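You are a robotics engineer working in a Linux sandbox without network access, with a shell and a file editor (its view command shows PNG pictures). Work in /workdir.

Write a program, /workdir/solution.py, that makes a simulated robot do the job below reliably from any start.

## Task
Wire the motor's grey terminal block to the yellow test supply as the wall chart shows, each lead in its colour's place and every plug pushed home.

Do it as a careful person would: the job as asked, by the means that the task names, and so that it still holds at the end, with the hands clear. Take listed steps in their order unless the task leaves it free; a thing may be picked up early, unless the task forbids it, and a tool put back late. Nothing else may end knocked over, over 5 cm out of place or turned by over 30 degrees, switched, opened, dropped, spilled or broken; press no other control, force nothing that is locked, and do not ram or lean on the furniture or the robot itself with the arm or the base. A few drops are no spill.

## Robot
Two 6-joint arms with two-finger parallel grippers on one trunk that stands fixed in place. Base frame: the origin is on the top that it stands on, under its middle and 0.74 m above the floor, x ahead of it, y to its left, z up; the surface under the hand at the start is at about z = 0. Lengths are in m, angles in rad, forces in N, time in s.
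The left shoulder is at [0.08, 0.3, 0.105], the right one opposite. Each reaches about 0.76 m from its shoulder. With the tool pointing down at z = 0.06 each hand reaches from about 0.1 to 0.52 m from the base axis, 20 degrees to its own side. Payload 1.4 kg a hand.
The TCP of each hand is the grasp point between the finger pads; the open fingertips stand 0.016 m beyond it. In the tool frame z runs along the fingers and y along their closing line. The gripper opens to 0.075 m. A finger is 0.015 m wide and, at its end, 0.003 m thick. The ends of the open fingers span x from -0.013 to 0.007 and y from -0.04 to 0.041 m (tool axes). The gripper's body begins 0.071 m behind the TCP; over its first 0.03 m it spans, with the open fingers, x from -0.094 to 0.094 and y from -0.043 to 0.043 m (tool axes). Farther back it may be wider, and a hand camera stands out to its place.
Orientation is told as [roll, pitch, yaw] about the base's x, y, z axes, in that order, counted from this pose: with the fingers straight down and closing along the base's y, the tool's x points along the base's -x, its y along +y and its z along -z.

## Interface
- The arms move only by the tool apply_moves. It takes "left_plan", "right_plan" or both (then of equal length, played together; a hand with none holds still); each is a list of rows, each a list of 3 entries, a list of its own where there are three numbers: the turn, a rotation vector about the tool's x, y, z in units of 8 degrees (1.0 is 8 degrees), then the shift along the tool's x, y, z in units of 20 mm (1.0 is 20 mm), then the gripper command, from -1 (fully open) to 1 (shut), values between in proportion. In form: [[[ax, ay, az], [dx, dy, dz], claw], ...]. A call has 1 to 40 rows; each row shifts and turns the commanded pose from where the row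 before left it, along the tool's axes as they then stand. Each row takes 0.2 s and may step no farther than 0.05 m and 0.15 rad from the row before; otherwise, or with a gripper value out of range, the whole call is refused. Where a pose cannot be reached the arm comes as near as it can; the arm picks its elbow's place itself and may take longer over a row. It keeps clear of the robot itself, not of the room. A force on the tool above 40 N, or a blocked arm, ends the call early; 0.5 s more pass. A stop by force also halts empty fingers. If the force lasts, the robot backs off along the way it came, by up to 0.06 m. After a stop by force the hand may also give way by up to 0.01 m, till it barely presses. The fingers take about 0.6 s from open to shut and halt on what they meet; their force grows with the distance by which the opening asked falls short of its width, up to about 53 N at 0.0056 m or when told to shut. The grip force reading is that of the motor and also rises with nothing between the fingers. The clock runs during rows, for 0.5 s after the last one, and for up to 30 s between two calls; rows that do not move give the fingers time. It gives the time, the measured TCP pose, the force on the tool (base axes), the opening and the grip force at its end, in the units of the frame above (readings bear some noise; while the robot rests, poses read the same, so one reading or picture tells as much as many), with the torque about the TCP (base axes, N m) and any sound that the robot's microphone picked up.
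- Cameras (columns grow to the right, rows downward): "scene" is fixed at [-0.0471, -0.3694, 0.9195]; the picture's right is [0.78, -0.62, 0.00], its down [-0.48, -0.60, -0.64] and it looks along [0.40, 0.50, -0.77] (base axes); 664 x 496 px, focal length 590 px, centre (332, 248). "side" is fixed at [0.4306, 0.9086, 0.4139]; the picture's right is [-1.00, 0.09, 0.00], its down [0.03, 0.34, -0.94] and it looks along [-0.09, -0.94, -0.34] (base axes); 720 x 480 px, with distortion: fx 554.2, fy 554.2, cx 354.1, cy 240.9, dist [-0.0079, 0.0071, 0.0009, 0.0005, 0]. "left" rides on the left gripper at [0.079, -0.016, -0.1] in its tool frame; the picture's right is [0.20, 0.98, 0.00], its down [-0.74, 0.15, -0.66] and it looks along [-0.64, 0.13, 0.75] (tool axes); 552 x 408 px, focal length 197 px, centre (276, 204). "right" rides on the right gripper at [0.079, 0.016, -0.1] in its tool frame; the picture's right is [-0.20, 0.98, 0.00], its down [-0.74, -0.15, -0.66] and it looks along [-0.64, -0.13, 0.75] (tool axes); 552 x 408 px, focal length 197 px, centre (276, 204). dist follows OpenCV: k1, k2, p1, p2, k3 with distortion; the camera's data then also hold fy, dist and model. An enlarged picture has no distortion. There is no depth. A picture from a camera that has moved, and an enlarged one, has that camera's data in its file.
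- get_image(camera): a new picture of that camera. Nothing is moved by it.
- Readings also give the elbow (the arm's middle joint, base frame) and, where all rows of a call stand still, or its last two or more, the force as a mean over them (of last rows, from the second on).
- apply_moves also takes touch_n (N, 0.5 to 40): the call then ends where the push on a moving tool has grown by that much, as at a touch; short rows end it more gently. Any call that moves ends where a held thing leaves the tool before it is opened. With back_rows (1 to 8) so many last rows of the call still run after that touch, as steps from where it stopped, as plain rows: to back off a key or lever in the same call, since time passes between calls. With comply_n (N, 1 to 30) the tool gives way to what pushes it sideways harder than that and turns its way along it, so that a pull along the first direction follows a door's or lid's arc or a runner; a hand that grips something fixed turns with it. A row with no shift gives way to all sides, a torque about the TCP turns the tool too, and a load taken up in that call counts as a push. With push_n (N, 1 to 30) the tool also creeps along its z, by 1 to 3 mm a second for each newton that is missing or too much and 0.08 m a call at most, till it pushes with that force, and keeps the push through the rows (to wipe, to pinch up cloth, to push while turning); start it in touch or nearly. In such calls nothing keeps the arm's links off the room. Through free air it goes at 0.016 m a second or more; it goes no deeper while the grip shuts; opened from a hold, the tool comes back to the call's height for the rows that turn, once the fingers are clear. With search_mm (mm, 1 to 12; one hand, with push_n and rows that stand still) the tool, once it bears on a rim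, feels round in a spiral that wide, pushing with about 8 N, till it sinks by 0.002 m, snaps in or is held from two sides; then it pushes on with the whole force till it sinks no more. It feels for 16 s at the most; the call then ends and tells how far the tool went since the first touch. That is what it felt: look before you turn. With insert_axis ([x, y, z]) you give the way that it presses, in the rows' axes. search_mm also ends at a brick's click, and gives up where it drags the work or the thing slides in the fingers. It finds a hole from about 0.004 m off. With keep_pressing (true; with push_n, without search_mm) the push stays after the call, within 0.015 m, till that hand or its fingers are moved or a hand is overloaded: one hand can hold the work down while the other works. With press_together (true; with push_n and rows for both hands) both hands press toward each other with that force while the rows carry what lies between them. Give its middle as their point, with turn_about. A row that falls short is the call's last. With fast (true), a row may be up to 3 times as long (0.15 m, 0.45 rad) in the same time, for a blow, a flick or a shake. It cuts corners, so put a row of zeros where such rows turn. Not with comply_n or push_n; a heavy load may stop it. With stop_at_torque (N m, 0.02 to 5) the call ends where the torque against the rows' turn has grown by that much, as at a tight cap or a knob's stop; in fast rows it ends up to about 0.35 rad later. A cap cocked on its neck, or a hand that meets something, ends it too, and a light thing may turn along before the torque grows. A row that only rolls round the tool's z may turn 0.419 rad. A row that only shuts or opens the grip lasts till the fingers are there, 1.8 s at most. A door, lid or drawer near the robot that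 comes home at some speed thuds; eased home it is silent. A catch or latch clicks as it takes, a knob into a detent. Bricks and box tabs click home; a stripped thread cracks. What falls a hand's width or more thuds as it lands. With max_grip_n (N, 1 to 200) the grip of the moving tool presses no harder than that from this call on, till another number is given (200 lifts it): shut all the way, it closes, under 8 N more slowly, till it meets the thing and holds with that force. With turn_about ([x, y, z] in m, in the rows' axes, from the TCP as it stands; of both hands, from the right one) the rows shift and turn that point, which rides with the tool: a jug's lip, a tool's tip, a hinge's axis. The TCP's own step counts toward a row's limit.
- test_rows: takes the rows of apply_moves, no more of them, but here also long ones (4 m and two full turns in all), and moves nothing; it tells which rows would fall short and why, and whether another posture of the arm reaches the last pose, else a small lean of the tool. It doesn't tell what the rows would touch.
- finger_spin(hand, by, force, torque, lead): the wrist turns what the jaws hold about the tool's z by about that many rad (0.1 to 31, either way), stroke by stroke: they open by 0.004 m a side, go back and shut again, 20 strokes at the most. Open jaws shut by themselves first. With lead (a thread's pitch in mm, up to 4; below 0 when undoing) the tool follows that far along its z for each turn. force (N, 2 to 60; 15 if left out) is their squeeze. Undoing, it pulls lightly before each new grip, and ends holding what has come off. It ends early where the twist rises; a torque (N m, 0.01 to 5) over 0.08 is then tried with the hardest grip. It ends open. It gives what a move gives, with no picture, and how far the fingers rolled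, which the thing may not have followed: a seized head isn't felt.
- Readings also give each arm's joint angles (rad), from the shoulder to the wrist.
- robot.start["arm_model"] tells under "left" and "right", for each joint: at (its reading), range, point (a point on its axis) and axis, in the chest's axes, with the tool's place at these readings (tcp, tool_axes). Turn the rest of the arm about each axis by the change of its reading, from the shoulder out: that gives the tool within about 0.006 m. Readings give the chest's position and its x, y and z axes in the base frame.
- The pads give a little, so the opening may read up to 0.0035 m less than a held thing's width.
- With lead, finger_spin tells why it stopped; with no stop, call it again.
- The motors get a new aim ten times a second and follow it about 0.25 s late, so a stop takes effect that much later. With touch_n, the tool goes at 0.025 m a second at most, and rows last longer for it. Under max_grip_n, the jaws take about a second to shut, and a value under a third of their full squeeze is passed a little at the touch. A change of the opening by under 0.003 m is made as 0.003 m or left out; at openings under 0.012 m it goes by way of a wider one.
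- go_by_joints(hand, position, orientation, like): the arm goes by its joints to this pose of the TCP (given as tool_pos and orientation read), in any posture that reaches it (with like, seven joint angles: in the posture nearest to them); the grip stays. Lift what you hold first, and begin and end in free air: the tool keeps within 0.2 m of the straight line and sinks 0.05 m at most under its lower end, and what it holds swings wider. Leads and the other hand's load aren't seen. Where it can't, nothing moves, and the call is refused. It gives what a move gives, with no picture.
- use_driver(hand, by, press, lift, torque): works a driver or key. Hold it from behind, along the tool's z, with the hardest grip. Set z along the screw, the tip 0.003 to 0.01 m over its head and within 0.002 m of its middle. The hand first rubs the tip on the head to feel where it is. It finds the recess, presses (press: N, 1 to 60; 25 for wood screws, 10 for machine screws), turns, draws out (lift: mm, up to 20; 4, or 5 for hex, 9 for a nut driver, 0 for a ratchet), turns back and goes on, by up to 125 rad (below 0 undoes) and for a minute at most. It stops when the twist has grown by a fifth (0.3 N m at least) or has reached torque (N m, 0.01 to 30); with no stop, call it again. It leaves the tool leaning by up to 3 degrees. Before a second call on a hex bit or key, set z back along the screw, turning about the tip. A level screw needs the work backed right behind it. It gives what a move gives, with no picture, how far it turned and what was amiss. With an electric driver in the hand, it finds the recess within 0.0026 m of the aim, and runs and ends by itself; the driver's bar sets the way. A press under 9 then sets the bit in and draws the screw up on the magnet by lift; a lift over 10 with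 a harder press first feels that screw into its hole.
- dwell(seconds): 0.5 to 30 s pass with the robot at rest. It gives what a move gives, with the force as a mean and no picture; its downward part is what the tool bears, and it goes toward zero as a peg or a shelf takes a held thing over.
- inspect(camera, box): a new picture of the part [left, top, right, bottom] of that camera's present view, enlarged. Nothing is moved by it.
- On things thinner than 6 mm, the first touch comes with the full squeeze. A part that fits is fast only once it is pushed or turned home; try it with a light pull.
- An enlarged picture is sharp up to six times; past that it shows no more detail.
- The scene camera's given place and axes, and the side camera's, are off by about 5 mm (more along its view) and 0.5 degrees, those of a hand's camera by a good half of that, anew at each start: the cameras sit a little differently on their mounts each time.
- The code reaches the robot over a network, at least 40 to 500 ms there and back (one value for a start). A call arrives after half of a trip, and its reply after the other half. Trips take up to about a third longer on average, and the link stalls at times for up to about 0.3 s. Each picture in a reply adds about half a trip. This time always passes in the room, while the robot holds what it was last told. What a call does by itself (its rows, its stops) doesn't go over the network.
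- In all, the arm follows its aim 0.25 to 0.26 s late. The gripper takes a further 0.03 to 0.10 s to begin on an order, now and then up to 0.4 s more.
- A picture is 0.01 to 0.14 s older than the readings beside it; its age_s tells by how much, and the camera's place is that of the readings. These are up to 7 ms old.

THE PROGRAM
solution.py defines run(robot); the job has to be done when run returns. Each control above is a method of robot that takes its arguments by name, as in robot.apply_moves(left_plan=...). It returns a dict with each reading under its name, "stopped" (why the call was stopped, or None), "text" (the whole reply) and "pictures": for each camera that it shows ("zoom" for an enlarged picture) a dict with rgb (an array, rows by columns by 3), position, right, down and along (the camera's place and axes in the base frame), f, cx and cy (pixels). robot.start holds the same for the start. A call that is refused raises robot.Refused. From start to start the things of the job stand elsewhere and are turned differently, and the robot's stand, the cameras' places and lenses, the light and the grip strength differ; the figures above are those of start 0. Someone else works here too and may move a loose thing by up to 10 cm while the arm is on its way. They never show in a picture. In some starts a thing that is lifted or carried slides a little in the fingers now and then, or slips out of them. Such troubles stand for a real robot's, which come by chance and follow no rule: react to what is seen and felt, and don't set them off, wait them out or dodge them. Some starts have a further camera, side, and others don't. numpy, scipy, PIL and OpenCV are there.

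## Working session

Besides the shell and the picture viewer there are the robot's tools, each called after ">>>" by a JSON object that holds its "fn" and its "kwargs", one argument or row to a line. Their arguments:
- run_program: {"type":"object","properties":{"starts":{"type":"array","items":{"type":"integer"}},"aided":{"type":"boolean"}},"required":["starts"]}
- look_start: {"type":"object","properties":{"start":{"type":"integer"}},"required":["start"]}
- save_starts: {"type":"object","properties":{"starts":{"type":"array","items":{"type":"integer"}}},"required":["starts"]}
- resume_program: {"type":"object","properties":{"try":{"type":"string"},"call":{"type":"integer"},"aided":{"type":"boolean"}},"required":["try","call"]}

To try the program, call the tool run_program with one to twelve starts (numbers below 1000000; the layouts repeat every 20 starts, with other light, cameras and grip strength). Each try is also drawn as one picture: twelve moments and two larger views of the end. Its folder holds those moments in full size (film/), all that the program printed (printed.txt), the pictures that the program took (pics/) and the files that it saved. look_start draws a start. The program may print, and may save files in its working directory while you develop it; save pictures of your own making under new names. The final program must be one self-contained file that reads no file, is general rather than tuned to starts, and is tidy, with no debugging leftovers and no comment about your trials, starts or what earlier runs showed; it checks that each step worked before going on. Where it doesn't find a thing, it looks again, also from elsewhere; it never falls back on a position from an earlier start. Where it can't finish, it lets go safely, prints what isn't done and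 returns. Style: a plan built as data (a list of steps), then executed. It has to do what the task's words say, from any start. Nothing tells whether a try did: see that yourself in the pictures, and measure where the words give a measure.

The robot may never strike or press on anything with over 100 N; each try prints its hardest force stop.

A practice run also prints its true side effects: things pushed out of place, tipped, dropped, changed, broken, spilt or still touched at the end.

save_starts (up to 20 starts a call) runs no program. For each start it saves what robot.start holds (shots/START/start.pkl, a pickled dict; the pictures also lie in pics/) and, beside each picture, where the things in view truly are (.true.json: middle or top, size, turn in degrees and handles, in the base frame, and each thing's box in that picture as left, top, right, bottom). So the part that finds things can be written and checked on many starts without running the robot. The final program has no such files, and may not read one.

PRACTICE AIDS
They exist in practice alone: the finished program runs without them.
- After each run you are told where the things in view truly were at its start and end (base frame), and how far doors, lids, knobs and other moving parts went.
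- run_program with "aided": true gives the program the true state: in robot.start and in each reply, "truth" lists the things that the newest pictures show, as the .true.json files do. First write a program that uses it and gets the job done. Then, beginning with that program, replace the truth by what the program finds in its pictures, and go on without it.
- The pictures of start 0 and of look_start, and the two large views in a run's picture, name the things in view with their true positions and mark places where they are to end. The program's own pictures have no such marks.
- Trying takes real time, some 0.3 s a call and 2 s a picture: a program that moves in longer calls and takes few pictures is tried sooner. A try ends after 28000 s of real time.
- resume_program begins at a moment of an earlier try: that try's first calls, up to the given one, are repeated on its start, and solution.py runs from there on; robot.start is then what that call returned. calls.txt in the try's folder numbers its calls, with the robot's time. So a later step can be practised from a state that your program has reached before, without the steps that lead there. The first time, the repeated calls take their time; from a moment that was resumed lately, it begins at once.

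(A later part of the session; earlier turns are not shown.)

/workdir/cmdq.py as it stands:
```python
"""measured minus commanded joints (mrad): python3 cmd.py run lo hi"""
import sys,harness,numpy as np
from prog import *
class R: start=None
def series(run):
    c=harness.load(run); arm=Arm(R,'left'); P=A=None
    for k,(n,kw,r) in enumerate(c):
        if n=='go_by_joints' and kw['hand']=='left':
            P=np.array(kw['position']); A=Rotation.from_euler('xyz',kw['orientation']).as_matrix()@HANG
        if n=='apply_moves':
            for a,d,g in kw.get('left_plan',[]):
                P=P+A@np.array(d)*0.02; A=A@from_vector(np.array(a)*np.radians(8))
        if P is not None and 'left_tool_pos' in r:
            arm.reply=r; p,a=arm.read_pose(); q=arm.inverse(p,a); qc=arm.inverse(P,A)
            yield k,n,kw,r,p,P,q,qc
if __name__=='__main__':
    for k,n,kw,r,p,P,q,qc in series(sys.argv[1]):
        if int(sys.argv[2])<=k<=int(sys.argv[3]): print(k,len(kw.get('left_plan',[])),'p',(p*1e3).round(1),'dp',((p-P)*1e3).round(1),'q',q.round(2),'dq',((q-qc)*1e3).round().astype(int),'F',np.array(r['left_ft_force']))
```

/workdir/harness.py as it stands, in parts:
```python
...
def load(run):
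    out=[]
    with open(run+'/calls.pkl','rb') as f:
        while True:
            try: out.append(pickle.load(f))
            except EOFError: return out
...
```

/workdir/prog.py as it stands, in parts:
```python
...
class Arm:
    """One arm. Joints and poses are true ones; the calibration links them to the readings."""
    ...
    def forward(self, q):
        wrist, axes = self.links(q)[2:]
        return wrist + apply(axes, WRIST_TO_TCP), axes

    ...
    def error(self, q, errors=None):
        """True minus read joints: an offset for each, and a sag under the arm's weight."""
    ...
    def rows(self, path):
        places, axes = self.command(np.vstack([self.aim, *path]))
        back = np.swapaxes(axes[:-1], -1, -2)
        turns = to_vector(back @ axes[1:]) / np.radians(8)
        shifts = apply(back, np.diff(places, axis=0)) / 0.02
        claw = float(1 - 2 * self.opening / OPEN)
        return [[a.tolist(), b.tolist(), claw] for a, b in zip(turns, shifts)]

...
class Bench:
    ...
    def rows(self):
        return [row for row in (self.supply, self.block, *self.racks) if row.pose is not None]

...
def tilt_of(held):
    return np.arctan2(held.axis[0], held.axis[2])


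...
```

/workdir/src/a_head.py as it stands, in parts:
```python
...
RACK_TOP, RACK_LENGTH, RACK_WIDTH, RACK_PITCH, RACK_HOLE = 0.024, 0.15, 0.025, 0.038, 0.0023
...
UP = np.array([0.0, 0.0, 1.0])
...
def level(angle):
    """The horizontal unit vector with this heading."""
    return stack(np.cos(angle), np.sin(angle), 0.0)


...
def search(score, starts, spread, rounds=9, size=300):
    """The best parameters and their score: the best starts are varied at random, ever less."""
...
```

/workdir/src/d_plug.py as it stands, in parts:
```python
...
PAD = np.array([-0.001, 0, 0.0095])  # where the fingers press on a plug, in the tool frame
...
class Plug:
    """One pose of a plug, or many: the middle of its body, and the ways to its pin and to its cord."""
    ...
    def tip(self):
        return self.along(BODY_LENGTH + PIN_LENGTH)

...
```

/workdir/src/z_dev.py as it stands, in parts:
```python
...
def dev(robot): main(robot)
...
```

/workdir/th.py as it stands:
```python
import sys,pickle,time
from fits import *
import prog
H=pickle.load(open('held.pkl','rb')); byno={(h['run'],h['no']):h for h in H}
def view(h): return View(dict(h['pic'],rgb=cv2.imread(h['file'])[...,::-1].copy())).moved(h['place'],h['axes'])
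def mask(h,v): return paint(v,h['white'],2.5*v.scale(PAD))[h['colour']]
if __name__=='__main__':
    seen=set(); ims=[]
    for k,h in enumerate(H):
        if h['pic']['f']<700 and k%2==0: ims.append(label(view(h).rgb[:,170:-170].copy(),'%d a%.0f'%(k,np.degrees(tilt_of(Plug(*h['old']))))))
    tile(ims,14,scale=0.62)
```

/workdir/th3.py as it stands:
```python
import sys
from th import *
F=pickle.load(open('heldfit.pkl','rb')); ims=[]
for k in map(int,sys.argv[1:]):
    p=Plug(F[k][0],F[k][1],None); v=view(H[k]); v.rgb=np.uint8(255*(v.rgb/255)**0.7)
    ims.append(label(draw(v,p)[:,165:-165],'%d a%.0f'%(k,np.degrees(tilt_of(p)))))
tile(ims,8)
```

View /workdir/v/a.png

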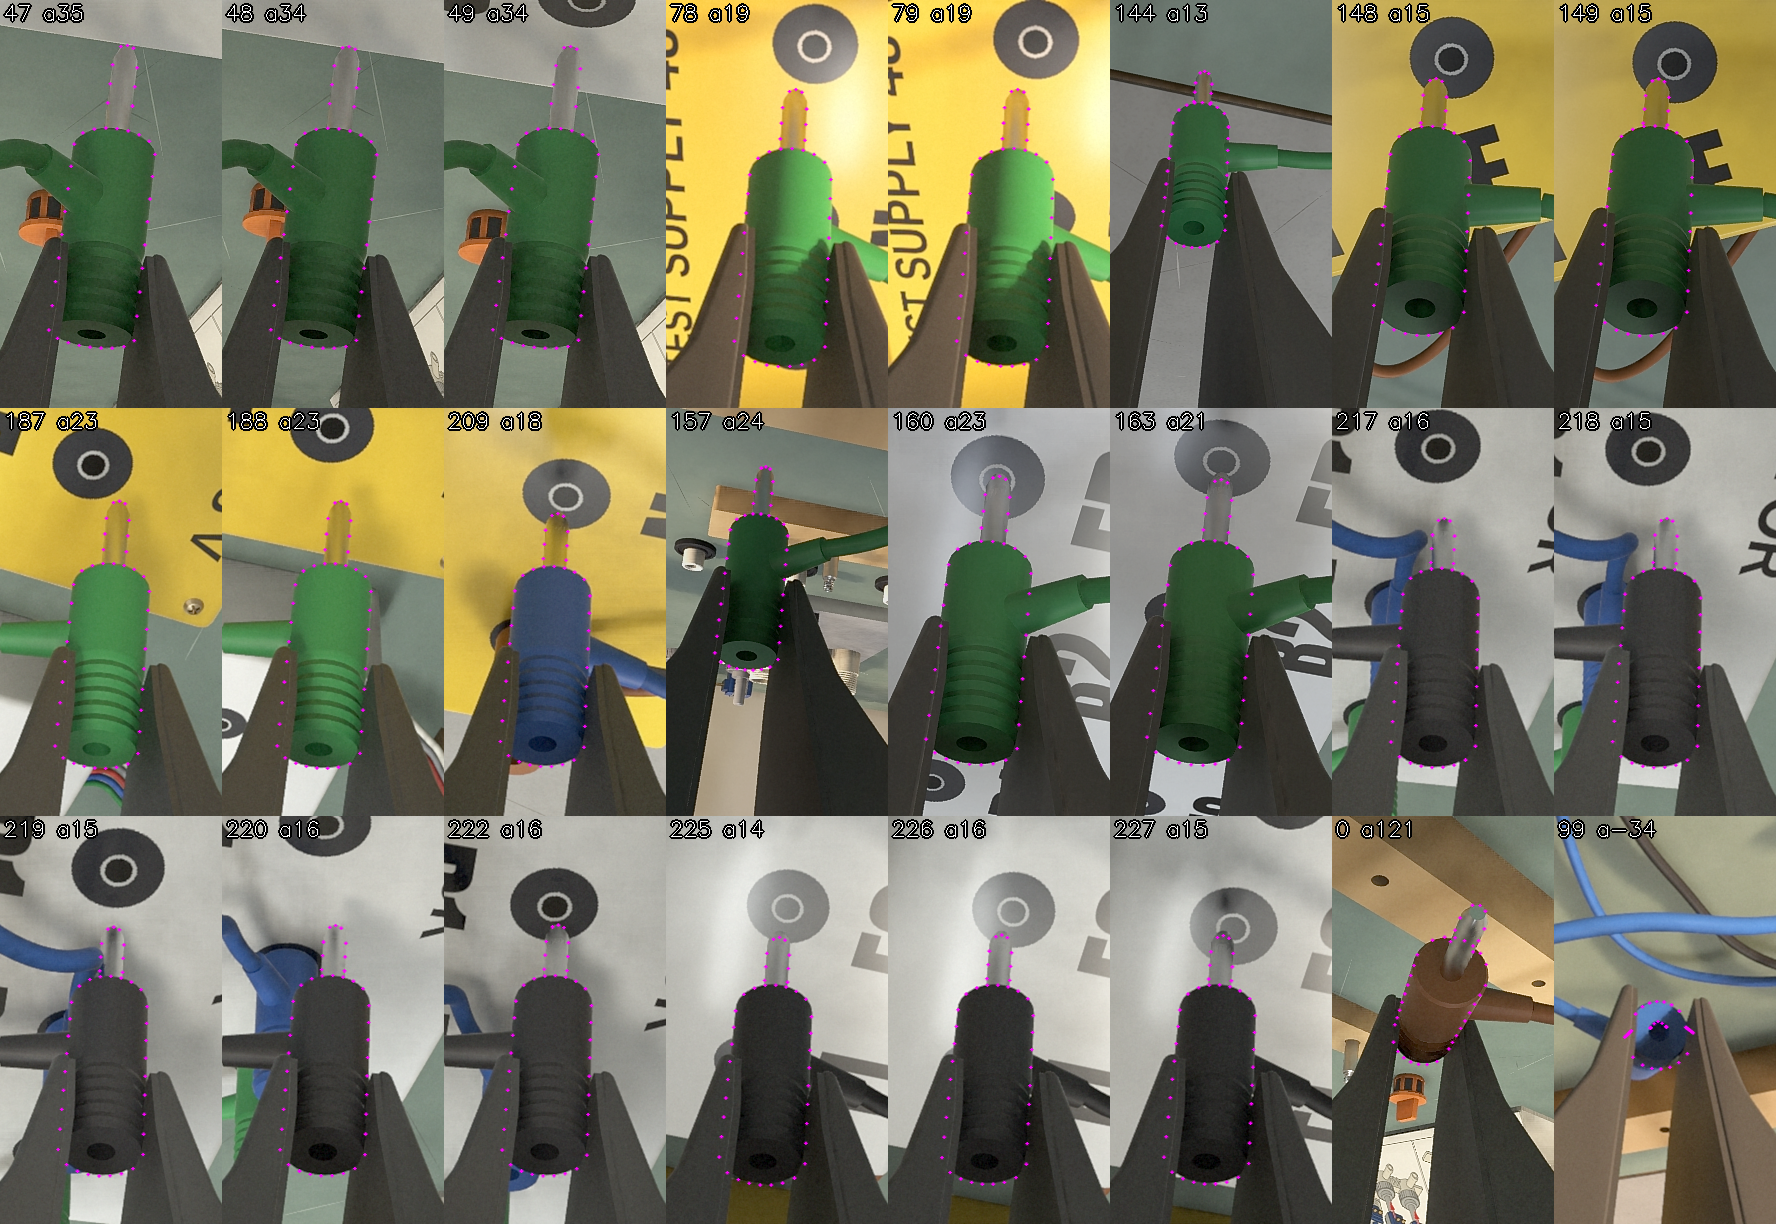

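```bash
cd /workdir
cat > pv.py <<'E'
"""pivots of a run: python3 pv.py run [calls]"""
import sys,re,pickle,numpy as np,harness
from cmdq import *
run='runs/'+sys.argv[1]; txt=open(run+'/dev.txt').read()
m=re.search(r'\] \[array\(.*?\)\] \[(.*?)\] \[',txt,re.S); rows=[np.array(eval(x)) for x in re.findall(r'array\((\[.*?\])\)',m[0])]; err=np.array(m[1].split(),float)
S={k:(n,kw,r,q,qc) for k,n,kw,r,p,P,q,qc in series(run)}
arm=Arm(R,'left'); arm.errors=err
F=pickle.load(open('heldfit.pkl','rb')); H=pickle.load(open('held.pkl','rb')); fit={h['no']:Plug(f[0],f[1],None) for h,f in zip(H,F) if h['run']==sys.argv[1]}
for m in re.finditer(r'\[(\d+) t\d+ p(\d+)\] +> pivot \((\S+)\)',txt):
    k,no=int(m[1]),int(m[2])
    if no not in fit or k+14 not in S or 6!=S[k+3][1].get('max_grip_n'): continue
    a,b=fit[no-1],fit[no]
    q=S[k+12][3]; pl,ax=arm.forward(q+arm.error(q)); pad=pl+ax@PAD
    rack=min(rows[2:],key=lambda r:np.linalg.norm(r[:2]-pad[:2])); n=level(rack[3]+np.pi/2); n=n*np.sign((rack[:3]-pad)@n); face=rack[:3]*[1,1,0]-RACK_WIDTH/2*n; B=np.array([n,level(rack[3]),UP])
    def st(j,h,c=3):
        q=S[j][c]; pl,ax=arm.forward(q+arm.error(q)); return (B@(pl+ax@PAD-face)*1e3).round().astype(int),(B@(pl+ax@h.tip()-face)*1e3).round().astype(int),np.degrees(np.arcsin(ax@h.axis@n)).round()
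    print(k,'%.0f->%.0f (%.0f)'%(np.degrees(tilt_of(a)),np.degrees(tilt_of(b)),np.degrees(float(m[3]))),'rack',rack[:2].round(2),n.round(0)[:2],'start pad,tip,slant',*st(k+2,a),'touch',*st(k+4,a)[1:],'end',*st(k+12,b))
    if str(k) in sys.argv[2:]:
        for j in range(k+1,k+17): print('    ',j,*st(j,a if j<k+8 else b),'cmd',st(j,a,4)[0],'F',(B@S[j][2]['left_ft_force']).round(),S[j][2]['left_grip_width'],S[j][2]['left_gripper_force'])
E
for s in 20 21 22 25; do python3 pv.py 020_start$s; echo; done
```

```text
211 94->16 (16) rack [0.21 0.29] [-0.  1.] start pad,tip,slant [-54  47  35] [-18  49   4] 51.0 touch [-5 49  5] 51.0 end [-11  49  56] [-1 50 10] 13.0
364 -90->16 (16) rack [0.21 0.29] [ 0. -1.] start pad,tip,slant [-46  39  32] [-10  39   6] 57.0 touch [-1 40  8] 56.0 end [-10  39  52] [-1 40  8] 12.0
542 79->-3 (16) rack [0.21 0.29] [ 0. -1.] start pad,tip,slant [-43  39  37] [-10  38   9] 49.0 touch [-1 38 10] 48.0 end [-15  37  47] [-14  35   1] 7.0
559 -3->21 (16) rack [ 0.21 -0.13] [ 0. -1.] start pad,tip,slant [-38  41  45] [-11  42   8] 30.0 touch [ 0 40  7] 30.0 end [-10  39  52] [ 0 40  9] 7.0
725 89->2 (16) rack [0.21 0.29] [ 0. -1.] start pad,tip,slant [-50  49  33] [-12  47   6] 55.0 touch [-1 47  6] 55.0 end [-5 49 54] [-5 48  7] 0.0
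1095 84->10 (16) rack [0.21 0.29] [ 0. -1.] start pad,tip,slant [-44  42  39] [-7 41  6] 48.0 touch [ 1 40  9] 47.0 end [-9 40 56] [-2 39  8] 6.0
1362 90->13 (16) rack [0.21 0.29] [ 0. -1.] start pad,tip,slant [-47  43  31] [-8 43  6] 59.0 touch [ 0 42  9] 58.0 end [-7 44 53] [-1 43  5] 9.0
1584 87->17 (16) rack [0.21 0.29] [ 0. -1.] start pad,tip,slant [-46  43  31] [-9 43  6] 55.0 touch [ 0 42  8] 54.0 end [-8 44 51] [-2 43  5] 13.0
1766 -90->13 (16) rack [0.21 0.29] [ 0. -1.] start pad,tip,slant [-46  33  32] [-10  33   5] 55.0 touch [-1 33  7] 55.0 end [-11  33  51] [-1 33 10] 14.0
2146 64->34 (32) rack [ 0.21 -0.13] [-0.  1.] start pad,tip,slant [-46  19  37] [-19  20   0] 37.0 touch [-6 21  3] 37.0 end [-9 18 51] [ 0 19  6] 15.0

219 -85->-84 (16) rack [0.27 0.34] [0. 1.] start pad,tip,slant [-49  29  36] [-18  27   3] 50.0 touch [-5 28  3] 50.0 end [-10  29  51] [33 28 64] 68.0
309 110->110 (16) rack [0.27 0.34] [-0. -1.] start pad,tip,slant [-57  30  30] [-14  29   8] 67.0 touch [-4 29  7] 66.0 end [-12  29  55] [33 28 64] 73.0
328 112->14 (16) rack [0.27 0.34] [-0. -1.] start pad,tip,slant [-54  29  37] [-13  29  13] 63.0 touch [-1 28 13] 63.0 end [-11  29  55] [-3 28  5] 11.0
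448 79->16 (16) rack [0.27 0.34] [-0. -1.] start pad,tip,slant [-43  20  39] [-17  17   7] 42.0 touch [-7 16  8] 41.0 end [-15  16  47] [-2 14  4] 25.0
465 16->16 (16) rack [0.27 0.34] [0. 1.] start pad,tip,slant [-32  19  49] [-17  18   6] 12.0 touch [-3 18  9] 12.0 end [-13  20  52] [ 0 20  9] 11.0
482 16->17 (16) rack [0.27 0.34] [0. 1.] start pad,tip,slant [-31  19  50] [-17  18   8] 11.0 touch [-6 19  9] 11.0 end [-13  22  51] [ 1 21  8] 10.0
669 -93->-92 (16) rack [ 0.27 -0.09] [ 0. -1.] start pad,tip,slant [-47 -60  41] [  0 -60  49] 77.0 touch [ 13 -62  48] 77.0 end [-10 -62  50] [ 32 -62  73] 60.0
686 -92->-93 (16) rack [ 0.27 -0.09] [ 0. -1.] start pad,tip,slant [-47 -62  42] [ -1 -62  56] 70.0 touch [ 10 -61  55] 70.0 end [-12 -61  52] [ 30 -62  75] 59.0
703 -93->-92 (16) rack [ 0.27 -0.09] [ 0. -1.] start pad,tip,slant [-45 -61  40] [  2 -61  49] 78.0 touch [ 15 -63  46] 78.0 end [-19 -61  45] [ 17 -62  76] 48.0
784 77->-35 (16) rack [ 0.27 -0.09] [-0.  1.] start pad,tip,slant [-39 -49  41] [-12 -49  11] 44.0 touch [ -5 -51   9] 44.0 end [ -1 -52  46] [-29 -44  11] -37.0
801 -35->19 (16) rack [ 0.27 -0.09] [ 0. -1.] start pad,tip,slant [-41 -41  40] [-11 -33   7] 41.0 touch [ -6 -33   4] 40.0 end [-17 -43  44] [  2 -42   5] 22.0

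134 92->7 (28) rack [0.25 0.64] [ 0. -1.] start pad,tip,slant [-45 -50  38] [-12 -51   8] 47.0 touch [ -1 -51   9] 47.0 end [  2 -51  52] [ -6 -52   6] -6.0
151 7->29 (28) rack [0.25 0.64] [-0.  1.] start pad,tip,slant [-46 -50  42] [-18 -51   4] 32.0 touch [ -6 -52   5] 32.0 end [-12 -50  57] [ -2 -50  12] 10.0
245 -103->-102 (16) rack [0.25 0.64] [-0.  1.] start pad,tip,slant [-57 -61  32] [-11 -61  20] 77.0 touch [ -2 -61  18] 77.0 end [-12 -60  58] [ 25 -60  87] 50.0
262 -102->-102 (16) rack [0.25 0.64] [-0.  1.] start pad,tip,slant [-56 -60  30] [-10 -61  19] 78.0 touch [ -2 -61  18] 77.0 end [-12 -60  56] [ 25 -61  85] 51.0
279 -102->14 (16) rack [0.26 0.22] [ 0. -1.] start pad,tip,slant [-55  58  34] [-15  59  11] 61.0 touch [-2 61 13] 60.0 end [-11  60  55] [ 1 61 17] 15.0
442 91->3 (16) rack [0.25 0.64] [ 0. -1.] start pad,tip,slant [-45  12  39] [-13  12   8] 45.0 touch [-1  9  7] 45.0 end [-6 11 52] [-10  10   4] 0.0
459 3->20 (16) rack [0.25 0.64] [-0.  1.] start pad,tip,slant [-42 -51  46] [-18 -52   4] 24.0 touch [ -5 -52   5] 24.0 end [-11 -50  56] [ -1 -51  11] 8.0
560 -98->-99 (20) rack [0.3 0.1] [ 0. -1.] start pad,tip,slant [-55 -60  26] [-14 -60   6] 66.0 touch [ -1 -58   7] 66.0 end [-11 -59  52] [ 25 -58  80] 49.0
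643 92->4 (20) rack [0.25 0.64] [ 0. -1.] start pad,tip,slant [-44   2  38] [-13   2   6] 44.0 touch [-3  2  8] 44.0 end [ 1 -1 51] [-3 -1  5] -1.0
660 4->21 (20) rack [0.25 0.64] [-0.  1.] start pad,tip,slant [-48 -48  42] [-24 -49   2] 27.0 touch [-12 -50   3] 27.0 end [-13 -49  58] [  0 -50  14] 11.0
930 91->93 (20) rack [0.25 0.64] [ 0. -1.] start pad,tip,slant [-44  11  39] [-13  10   7] 45.0 touch [-2  9  7] 45.0 end [-11  10  55] [33 10 50] 85.0
947 93->13 (20) rack [0.25 0.64] [ 0. -1.] start pad,tip,slant [-46  10  38] [-15  10   6] 45.0 touch [-3 10  8] 45.0 end [-7 10 53] [-6  9  6] 6.0
1260 90->92 (16) rack [0.3 0.1] [-0.  1.] start pad,tip,slant [-43 -58  38] [-11 -58   9] 47.0 touch [ -7 -60  14] 45.0 end [-11 -60  52] [ 33 -60  52] 88.0
1277 92->93 (16) rack [0.3 0.1] [-0.  1.] start pad,tip,slant [-43 -60  37] [ -7 -61  12] 53.0 touch [  0 -58  17] 52.0 end [-19 -60  49] [ 24 -60  58] 79.0
1294 93->94 (16) rack [0.3 0.1] [-0.  1.] start pad,tip,slant [-43 -60  38] [ -7 -61  13] 53.0 touch [ -2 -60  17] 51.0 end [-20 -60  49] [ 23 -60  58] 78.0
1435 88->-56 (16) rack [0.26 0.22] [-0.  1.] start pad,tip,slant [-42 -12  37] [-12 -12   8] 46.0 touch [ -2 -14   9] 45.0 end [-11 -14  46] [-41 -10  14] -46.0
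1452 -56->24 (16) rack [0.26 0.22] [ 0. -1.] start pad,tip,slant [-41 -21  37] [ -1 -16  19] 69.0 touch [  1 -16  19] 67.0 end [-17 -22  42] [  0 -21   2] 16.0
1684 100->-17 (24) rack [0.3 0.1] [-0.  1.] start pad,tip,slant [-49 -62  30] [-11 -62   6] 59.0 touch [ -6 -61  12] 57.0 end [ -4 -63  50] [-26 -62   7] -27.0
1701 -17->28 (24) rack [0.3 0.1] [ 0. -1.] start pad,tip,slant [-43 -60  35] [ -7 -59   2] 47.0 touch [  1 -61   1] 46.0 end [-18 -61  46] [ -1 -61   2] 20.0
1789 91->17 (24) rack [0.25 0.64] [ 0. -1.] start pad,tip,slant [-43 -57  36] [-10 -56   7] 49.0 touch [  0 -59  11] 49.0 end [-10 -62  49] [  1 -62   4] 19.0
1806 17->30 (24) rack [0.25 0.64] [-0.  1.] start pad,tip,slant [-35 -60  44] [-15 -60   2] 18.0 touch [ -3 -61   3] 18.0 end [ -9 -58  54] [ -1 -58  10] 6.0

130 84->18 (16) rack [0.26 0.02] [-0.  1.] start pad,tip,slant [-46  40  40] [-19  41   6] 39.0 touch [-8 41  6] 38.0 end [-10  40  53] [-3 41  6] 14.0
815 86->12 (16) rack [0.25 0.45] [ 0. -1.] start pad,tip,slant [-42 -21  41] [-15 -20   8] 41.0 touch [ -4 -22  11] 41.0 end [-12 -20  50] [ -1 -19   4] 21.0
832 12->22 (16) rack [0.25 0.45] [-0.  1.] start pad,tip,slant [-39 -30  52] [-21 -29   8] 16.0 touch [ -7 -30   9] 16.0 end [-11 -31  55] [ -1 -31   9] 6.0
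1207 82->-0 (16) rack [0.25 0.45] [ 0. -1.] start pad,tip,slant [-42 -10  41] [-12  -8   9] 43.0 touch [-4 -9 13] 42.0 end [-11  -9  51] [-6 -9  3] 10.0
1224 -0->17 (16) rack [0.25 0.45] [-0.  1.] start pad,tip,slant [-50 -18  48] [-25 -18   7] 28.0 touch [-12 -19   8] 28.0 end [-12 -19  58] [  0 -19  13] 11.0
1366 82->-6 (16) rack [0.25 0.45] [ 0. -1.] start pad,tip,slant [-41 -21  38] [-12 -20   8] 42.0 touch [ -4 -20  11] 41.0 end [-11 -18  49] [-10 -17   7] 3.0
1383 -6->13 (16) rack [0.25 0.45] [-0.  1.] start pad,tip,slant [-45 -18  42] [-21 -17   8] 34.0 touch [ -9 -18   8] 34.0 end [-10 -19  53] [  2 -18  12] 15.0
1533 86->17 (16) rack [0.25 0.45] [ 0. -1.] start pad,tip,slant [-42 -29  38] [-12 -27   7] 46.0 touch [ -3 -29  11] 45.0 end [-17 -29  50] [ -1 -28   6] 26.0
1703 -62->15 (16) rack [0.25 0.45] [-0.  1.] start pad,tip,slant [-46 -58  37] [-20 -57   4] 40.0 touch [ -9 -57   7] 39.0 end [-12 -60  51] [  1 -59   1] 13.0
1812 -87->15 (16) rack [0.26 0.02] [ 0. -1.] start pad,tip,slant [-51 -21  27] [ -8 -21   2] 62.0 touch [  1 -20   2] 62.0 end [-11 -20  50] [  2 -19   6] 12.0
2094 88->17 (16) rack [0.26 0.02] [-0.  1.] start pad,tip,slant [-45  -1  37] [-18   1   5] 41.0 touch [-6  0  9] 41.0 end [-17  -1  48] [-2 -1  4] 26.0
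```

```bash
cd /workdir; python3 pv.py 020_start22 1435 930 643 | grep -A16 -E '^(1435|930|643) ' | grep -vE '^(660|947|1452)'; python3 pv.py 020_start21 784 219| grep -A16 -E '^(784|219) '; ls runs/020_start22/film | head -20
```

```text
643 92->4 (20) rack [0.25 0.64] [ 0. -1.] start pad,tip,slant [-44   2  38] [-13   2   6] 44.0 touch [-3  2  8] 44.0 end [ 1 -1 51] [-3 -1  5] -1.0
     644 [-40   1  98] [-8  1 67] 44.0 cmd [-45   0 100] F [ 2. -2.  0.] 0.0122 17.4
     645 [-44   2  38] [-13   2   6] 44.0 cmd [-44  -1  33] F [0. 1. 2.] 0.0122 17.2
     646 [-44   1  37] [-13   2   5] 44.0 cmd [-44  -1  33] F [ 1. -0.  1.] 0.0122 17.0
     647 [-34   2  39] [-3  2  8] 44.0 cmd [-31   0  45] F [-3.  2. -0.] 0.0122 16.3
     648 [-32   0  44] [ 2  1 16] 49.0 cmd [-25  -1  39] F [ 0. -1. -1.] 0.012 17.1
     649 [-30   0  48] [ 8  1 24] 57.0 cmd [-19  -1  41] F [ 1. -1. -1.] 0.0118 16.3
     650 [-29   1  49] [11  2 31] 65.0 cmd [-11  -2  42] F [ 2. -3. -1.] 0.012 17.1
     651 [-27   0  51] [-44   0   8] -17.0 cmd [-1 -3 43] F [-3.  1. -0.] 0.012 16.6
     652 [-21   0  55] [-33  -1  10] -10.0 cmd [10 -4 46] F [ 2. -3. -1.] 0.0122 17.5
     653 [ 4 -1 51] [ 0 -2  4] -0.0 cmd [18 -4 47] F [-0. -0. -1.] 0.0125 5.6
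     654 [ 2  0 51] [-2 -1  5] -1.0 cmd [ 6 -2 51] F [ 1. -1. -1.] 0.0125 5.0
     655 [ 1 -1 51] [-3 -1  5] -1.0 cmd [-5 -1 52] F [ 1. -1. -1.] 0.0125 5.6
     656 [ 1  0 51] [-3 -1  4] -1.0 cmd [ 1 -1 51] F [ 3. -2. -1.] 0.0125 4.8
     657 [ 1 -1 51] [-4 -1  5] -1.0 cmd [ 1 -1 51] F [ 1. -0. -0.] 0.0115 49.8
     658 [-13   0  54] [-17   0   8] -1.0 cmd [-14  -2  53] F [ 6. -2. -1.] 0.0115 50.0
     659 [-13   2 101] [-17   1  55] -1.0 cmd [-13   0  98] F [ 1. -1. -1.] 0.0115 50.5
--
930 91->93 (20) rack [0.25 0.64] [ 0. -1.] start pad,tip,slant [-44  11  39] [-13  10   7] 45.0 touch [-2  9  7] 45.0 end [-11  10  55] [33 10 50] 85.0
     931 [-43  12 103] [-12  11  71] 45.0 cmd [-46  10 101] F [ 1. -1.  1.] 0.0118 20.4
     932 [-44  11  39] [-13  10   7] 45.0 cmd [-44   9  33] F [-0. -0.  2.] 0.0118 20.2
     933 [-44  11  39] [-13  10   7] 45.0 cmd [-44   9  33] F [-0. -0.  2.] 0.0118 20.9
     934 [-33  10  39] [-2  9  7] 45.0 cmd [-32  10  44] F [-0.  1. -1.] 0.0118 20.3
     935 [-34  10  46] [ 0  9 17] 49.0 cmd [-26   9  39] F [ 0. -1. -1.] 0.0118 20.1
     936 [-35  10  49] [ 2 10 24] 56.0 cmd [-18   9  39] F [-1. -1.  0.] 0.0118 20.2
     937 [-7  7 41] [35  6 25] 69.0 cmd [-6  7 39] F [ 2. -1. -0.] 0.0123 7.2
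     938 [-14   9  51] [29  9 39] 75.0 cmd [-14   9  50] F [ 3. -1. -1.] 0.0123 7.2
     939 [-14   9  55] [29  9 47] 80.0 cmd [-14  10  52] F [ 4. -1. -1.] 0.0123 7.2
     940 [-11  10  54] [33 10 49] 85.0 cmd [-10  10  51] F [ 4. -1. -2.] 0.0123 7.0
     941 [-11  10  55] [33 10 50] 85.0 cmd [-11  10  54] F [ 0.  0. -0.] 0.0123 7.0
     942 [-11  10  55] [33 10 50] 85.0 cmd [-11  10  53] F [-0. -0. -0.] 0.0123 6.6
     943 [-11  10  55] [33 10 50] 85.0 cmd [-11  10  55] F [-0.  0. -1.] 0.0123 7.4
     944 [-11  10  55] [33 10 50] 85.0 cmd [-11  10  55] F [ 0.  1. -0.] 0.0115 50.3
     945 [-26   9  60] [18  9 55] 84.0 cmd [-26   8  57] F [ 6. -3. -1.] 0.0115 50.1
     946 [-25   8  99] [19  8 95] 84.0 cmd [-26   8  98] F [ 7. -3. -3.] 0.0115 49.3
--
1435 88->-56 (16) rack [0.26 0.22] [-0.  1.] start pad,tip,slant [-42 -12  37] [-12 -12   8] 46.0 touch [ -2 -14   9] 45.0 end [-11 -14  46] [-41 -10  14] -46.0
     1436 [-41 -11  98] [-10 -12  69] 47.0 cmd [-44 -10  99] F [0. 2. 2.] 0.0122 19.1
     1437 [-42 -12  37] [-12 -12   8] 46.0 cmd [-43 -11  34] F [0. 1. 2.] 0.0122 18.6
     1438 [-42 -12  36] [-11 -12   7] 46.0 cmd [-43 -11  34] F [0. 0. 2.] 0.0122 18.8
     1439 [-33 -14  38] [ -2 -14   9] 45.0 cmd [-32 -11  41] F [-0.  1.  0.] 0.0122 18.4
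     1440 [-35 -13  43] [ -1 -13  17] 52.0 cmd [-25 -11  41] F [-1. -3. -2.] 0.0122 18.8
     1441 [-34 -13  42] [  3 -13  23] 62.0 cmd [-18 -13  39] F [-1. -1. -1.] 0.012 17.6
     1442 [-32 -14  44] [  8 -14  31] 72.0 cmd [ -9 -16  42] F [-3. -1. -2.] 0.012 18.2
     1443 [-30 -14  46] [-69 -10  24] -64.0 cmd [  0 -18  46] F [-2. -2. -1.] 0.0118 17.8
     1444 [-26 -13  48] [-61  -9  21] -56.0 cmd [  8 -20  51] F [-3. -2.  1.] 0.0122 18.1
     1445 [  2 -19  51] [-25 -15  17] -43.0 cmd [ 13 -21  55] F [ 1. -0. -1.] 0.0125 6.0
     1446 [ -2 -16  49] [-30 -12  16] -44.0 cmd [ -4 -15  48] F [-0.  0. -0.] 0.0125 5.6
     1447 [-11 -14  46] [-41 -10  14] -46.0 cmd [-17 -11  44] F [ 1. -0.  0.] 0.0125 5.5
     1448 [-11 -15  46] [-40 -10  14] -46.0 cmd [-11 -14  46] F [ 1.  0. -0.] 0.0125 5.5
     1449 [-11 -15  46] [-41 -11  14] -46.0 cmd [-11 -14  46] F [ 0.  1. -0.] 0.0115 49.9
     1450 [-27 -17  51] [-56 -13  18] -46.0 cmd [-27 -17  51] F [ 2. -1. -0.] 0.0115 49.9
     1451 [-27 -16  99] [-56 -12  67] -45.0 cmd [-26 -16 104] F [ 0.  1. -3.] 0.0115 50.2
219 -85->-84 (16) rack [0.27 0.34] [0. 1.] start pad,tip,slant [-49  29  36] [-18  27   3] 50.0 touch [-5 28  3] 50.0 end [-10  29  51] [33 28 64] 68.0
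     220 [-47  34  95] [-16  33  63] 50.0 cmd [-50  30  94] F [-0.  2. -0.] 0.0118 24.0
     221 [-49  29  36] [-18  27   3] 50.0 cmd [-51  28  30] F [-0.  1.  0.] 0.0118 24.1
     222 [-49  29  35] [-18  27   3] 50.0 cmd [-51  28  30] F [-0.  0.  0.] 0.0118 23.4
     223 [-36  30  35] [-5 28  3] 50.0 cmd [-36  29  32] F [-3. -2. -0.] 0.0118 23.8
     224 [-37  29  42] [-2 28 14] 58.0 cmd [-33  31  37] F [ 0.  2. -1.] 0.0118 24.0
     225 [-26  29  43] [15 27 25] 72.0 cmd [-26  32  41] F [ 1.  0. -0.] 0.0118 24.0
     226 [-23  30  46] [21 28 37] 84.0 cmd [-24  31  46] F [ 1. -0. -1.] 0.0118 24.2
     227 [-18  30  47] [27 30 47] 86.0 cmd [-20  30  49] F [ 1.  2. -1.] 0.0118 24.0
     228 [-14  29  50] [30 28 56] 76.0 cmd [-15  29  49] F [ 1. -2. -1.] 0.0118 24.0
     229 [-10  29  51] [33 28 63] 68.0 cmd [-11  29  49] F [ 1. -2.  0.] 0.0118 24.1
     230 [-10  29  51] [33 28 64] 68.0 cmd [-11  30  51] F [ 1. -0. -0.] 0.0118 23.7
     231 [-10  29  51] [33 28 64] 68.0 cmd [-11  30  51] F [ 0. -1. -1.] 0.0118 24.4
     232 [-9 29 51] [34 28 64] 68.0 cmd [-10  29  51] F [-1. -0. -2.] 0.0118 24.1
     233 [-9 29 51] [34 28 64] 68.0 cmd [-10  29  51] F [-0. -1. -0.] 0.0112 59.9
     234 [-22  29  57] [21 29 69] 68.0 cmd [-26  29  56] F [ 2. -2. -2.] 0.0112 60.0
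     235 [-21  30 101] [ 22  29 114] 68.0 cmd [-22  29 104] F [-0. -1. -2.] 0.0112 59.8
--
784 77->-35 (16) rack [ 0.27 -0.09] [-0.  1.] start pad,tip,slant [-39 -49  41] [-12 -49  11] 44.0 touch [ -5 -51   9] 44.0 end [ -1 -52  46] [-29 -44  11] -37.0
     785 [-38 -48  95] [-10 -48  66] 46.0 cmd [-42 -50  97] F [-2.  1. -0.] 0.012 19.4
     786 [-39 -49  41] [-12 -49  11] 44.0 cmd [-41 -51  30] F [-1.  1.  1.] 0.012 19.6
     787 [-39 -49  41] [-12 -49  11] 44.0 cmd [-41 -51  30] F [ 0. -1.  1.] 0.012 20.1
     788 [-32 -51  40] [ -5 -51   9] 44.0 cmd [-30 -49  39] F [-5.  0. -0.] 0.012 20.3
     789 [-33 -51  42] [ -4 -51  13] 47.0 cmd [-20 -51  30] F [ 2. -2.  0.] 0.012 20.4
     790 [-33 -50  44] [ -2 -50  18] 52.0 cmd [-11 -51  31] F [-1. -1. -1.] 0.012 19.6
     791 [-32 -49  45] [  1 -49  21] 57.0 cmd [  0 -52  33] F [ 2. -2. -2.] 0.012 20.2
     792 [-30 -49  47] [-66 -42  20] -50.0 cmd [ 13 -52  36] F [-3. -1. -2.] 0.012 19.8
     793 [-30 -49  47] [-63 -42  17] -46.0 cmd [ 27 -53  39] F [-0. -2. -2.] 0.012 19.7
     794 [ 27 -55  53] [  3 -49  15] -31.0 cmd [ 42 -54  45] F [ 2. -0. -1.] 0.0125 6.5
     795 [ 15 -53  48] [-11 -46  12] -34.0 cmd [ 12 -52  42] F [ 0. -1.  1.] 0.0123 5.2
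     796 [ -1 -52  46] [-29 -44  11] -37.0 cmd [ -9 -50  42] F [ 2.  1. -1.] 0.0123 5.6
     797 [  2 -52  45] [-26 -45  10] -37.0 cmd [ -1 -52  46] F [ 3. -1. -1.] 0.0123 5.4
     798 [  2 -52  45] [-26 -44  10] -37.0 cmd [ -1 -52  46] F [-0.  0. -0.] 0.0114 59.9
     799 [-10 -50  53] [-38 -43  19] -37.0 cmd [-13 -53  46] F [ 7. -2. -2.] 0.0114 59.8
     800 [ -9 -50 102] [-39 -41  70] -42.0 cmd [-12 -49 103] F [0. 1. 0.] 0.0114 60.6
00_0s.png
01_84s.png
02_140s.png
03_276s.png
04_532s.png
05_810s.png
06_999s.png
07_1362s.png
08_1861s.png
09_2418s.png
10_2680s.png
11_3067s.png
```

```bash
cd /workdir; cat > t18.py <<'E'
import sys,harness
for run in sys.argv[1:]:
    c=harness.load('runs/'+run); out=[]
    for k,(n,kw,r) in enumerate(c):
        if kw.get('max_grip_n')==6: out.append('%d:%.0f>%.0f>%.0f>%.0f'%(k,c[k-1][2]['left_gripper_force'],r['left_gripper_force'],c[k+2][2]['left_gripper_force'],c[k+9][2]['left_gripper_force']))
    print(run,*out)
E
python3 t18.py 020_start20 020_start21 020_start22 020_start25; grep -A2 'array(' runs/020_start22/dev.txt | head -5; grep -n 'find_racks' -A1 runs/020_start22/dev.txt | cut -c1-100; python3 fits.py runs/020_start22 pics 30 41
```

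```text
020_start20 214:16>7>7>7 367:17>7>7>6 545:17>18>17>5 562:52>9>9>9 728:19>18>18>18 1098:20>20>20>19 1365:18>18>18>19 1587:16>18>17>7 1769:20>20>20>6 2149:17>18>17>18
020_start21 222:24>23>24>24 312:22>22>21>21 331:60>10>10>6 451:18>8>8>8 468:60>10>10>10 485:61>10>10>10 672:16>8>8>8 689:60>10>10>10 706:60>10>10>10 787:20>20>20>6 804:59>10>6>7 1077:17>8>8>8 1153:17>8>8>8 1399:19>8>8>8 1416:60>10>10>6 1433:60>10>10>10 1510:20>20>8>8 1681:19>9>8>8 2111:18>8>7>8 2190:22>22>22>22
020_start22 137:18>18>18>6 154:50>8>8>8 248:18>19>19>19 265:50>8>9>9 282:50>8>8>9 445:17>17>17>5 462:50>8>9>9 563:17>16>16>16 646:17>17>17>6 663:50>9>9>8 933:20>21>20>7 950:50>9>8>4 1263:20>19>20>20 1280:50>8>8>8 1297:50>8>8>9 1438:19>19>19>6 1455:51>9>9>4 1687:18>19>18>5 1704:50>8>4>4 1792:16>16>16>17 1809:49>8>9>8
020_start25 133:19>8>8>8 818:20>20>20>20 835:60>10>10>10 1210:22>22>22>7 1227:59>10>10>7 1369:16>7>8>8 1386:60>11>11>6 1536:17>8>8>7 1706:19>7>8>8 1815:19>19>20>20 2097:17>8>9>8
[82 t154 p42] [array([ 0.4015,  0.5815,  0.0546, -1.5568]), array([ 0.4045,  0.3354,  0.0396, -1.5572]), array([0.2553, 0.2162, 0.0247, 0.0118]), array([0.2523, 0.6431, 0.0248, 0.0105]), array([0.2996, 0.0962, 0.024 , 0.0112])] [-0.      0.0021  0.0066  0.0422  0.0254 -0.0158  0.0208  0.0001  0.0518  0.0139] [-0.0057  0.0016  0.0057 -0.0045 -0.0011  0.0001]
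[82 t154 p42] > wire (brown L)
[82 t154 p42]  > survey ()
6:[55 t89 p30] > find_racks ((V14 V15 V16 V17 V18) (. . . . .))
7-[82 t154 p42] [array([ 0.4015,  0.5815,  0.0546, -1.5568]), array([ 0.4045,  0.3354,  0.0396, -1.5
```

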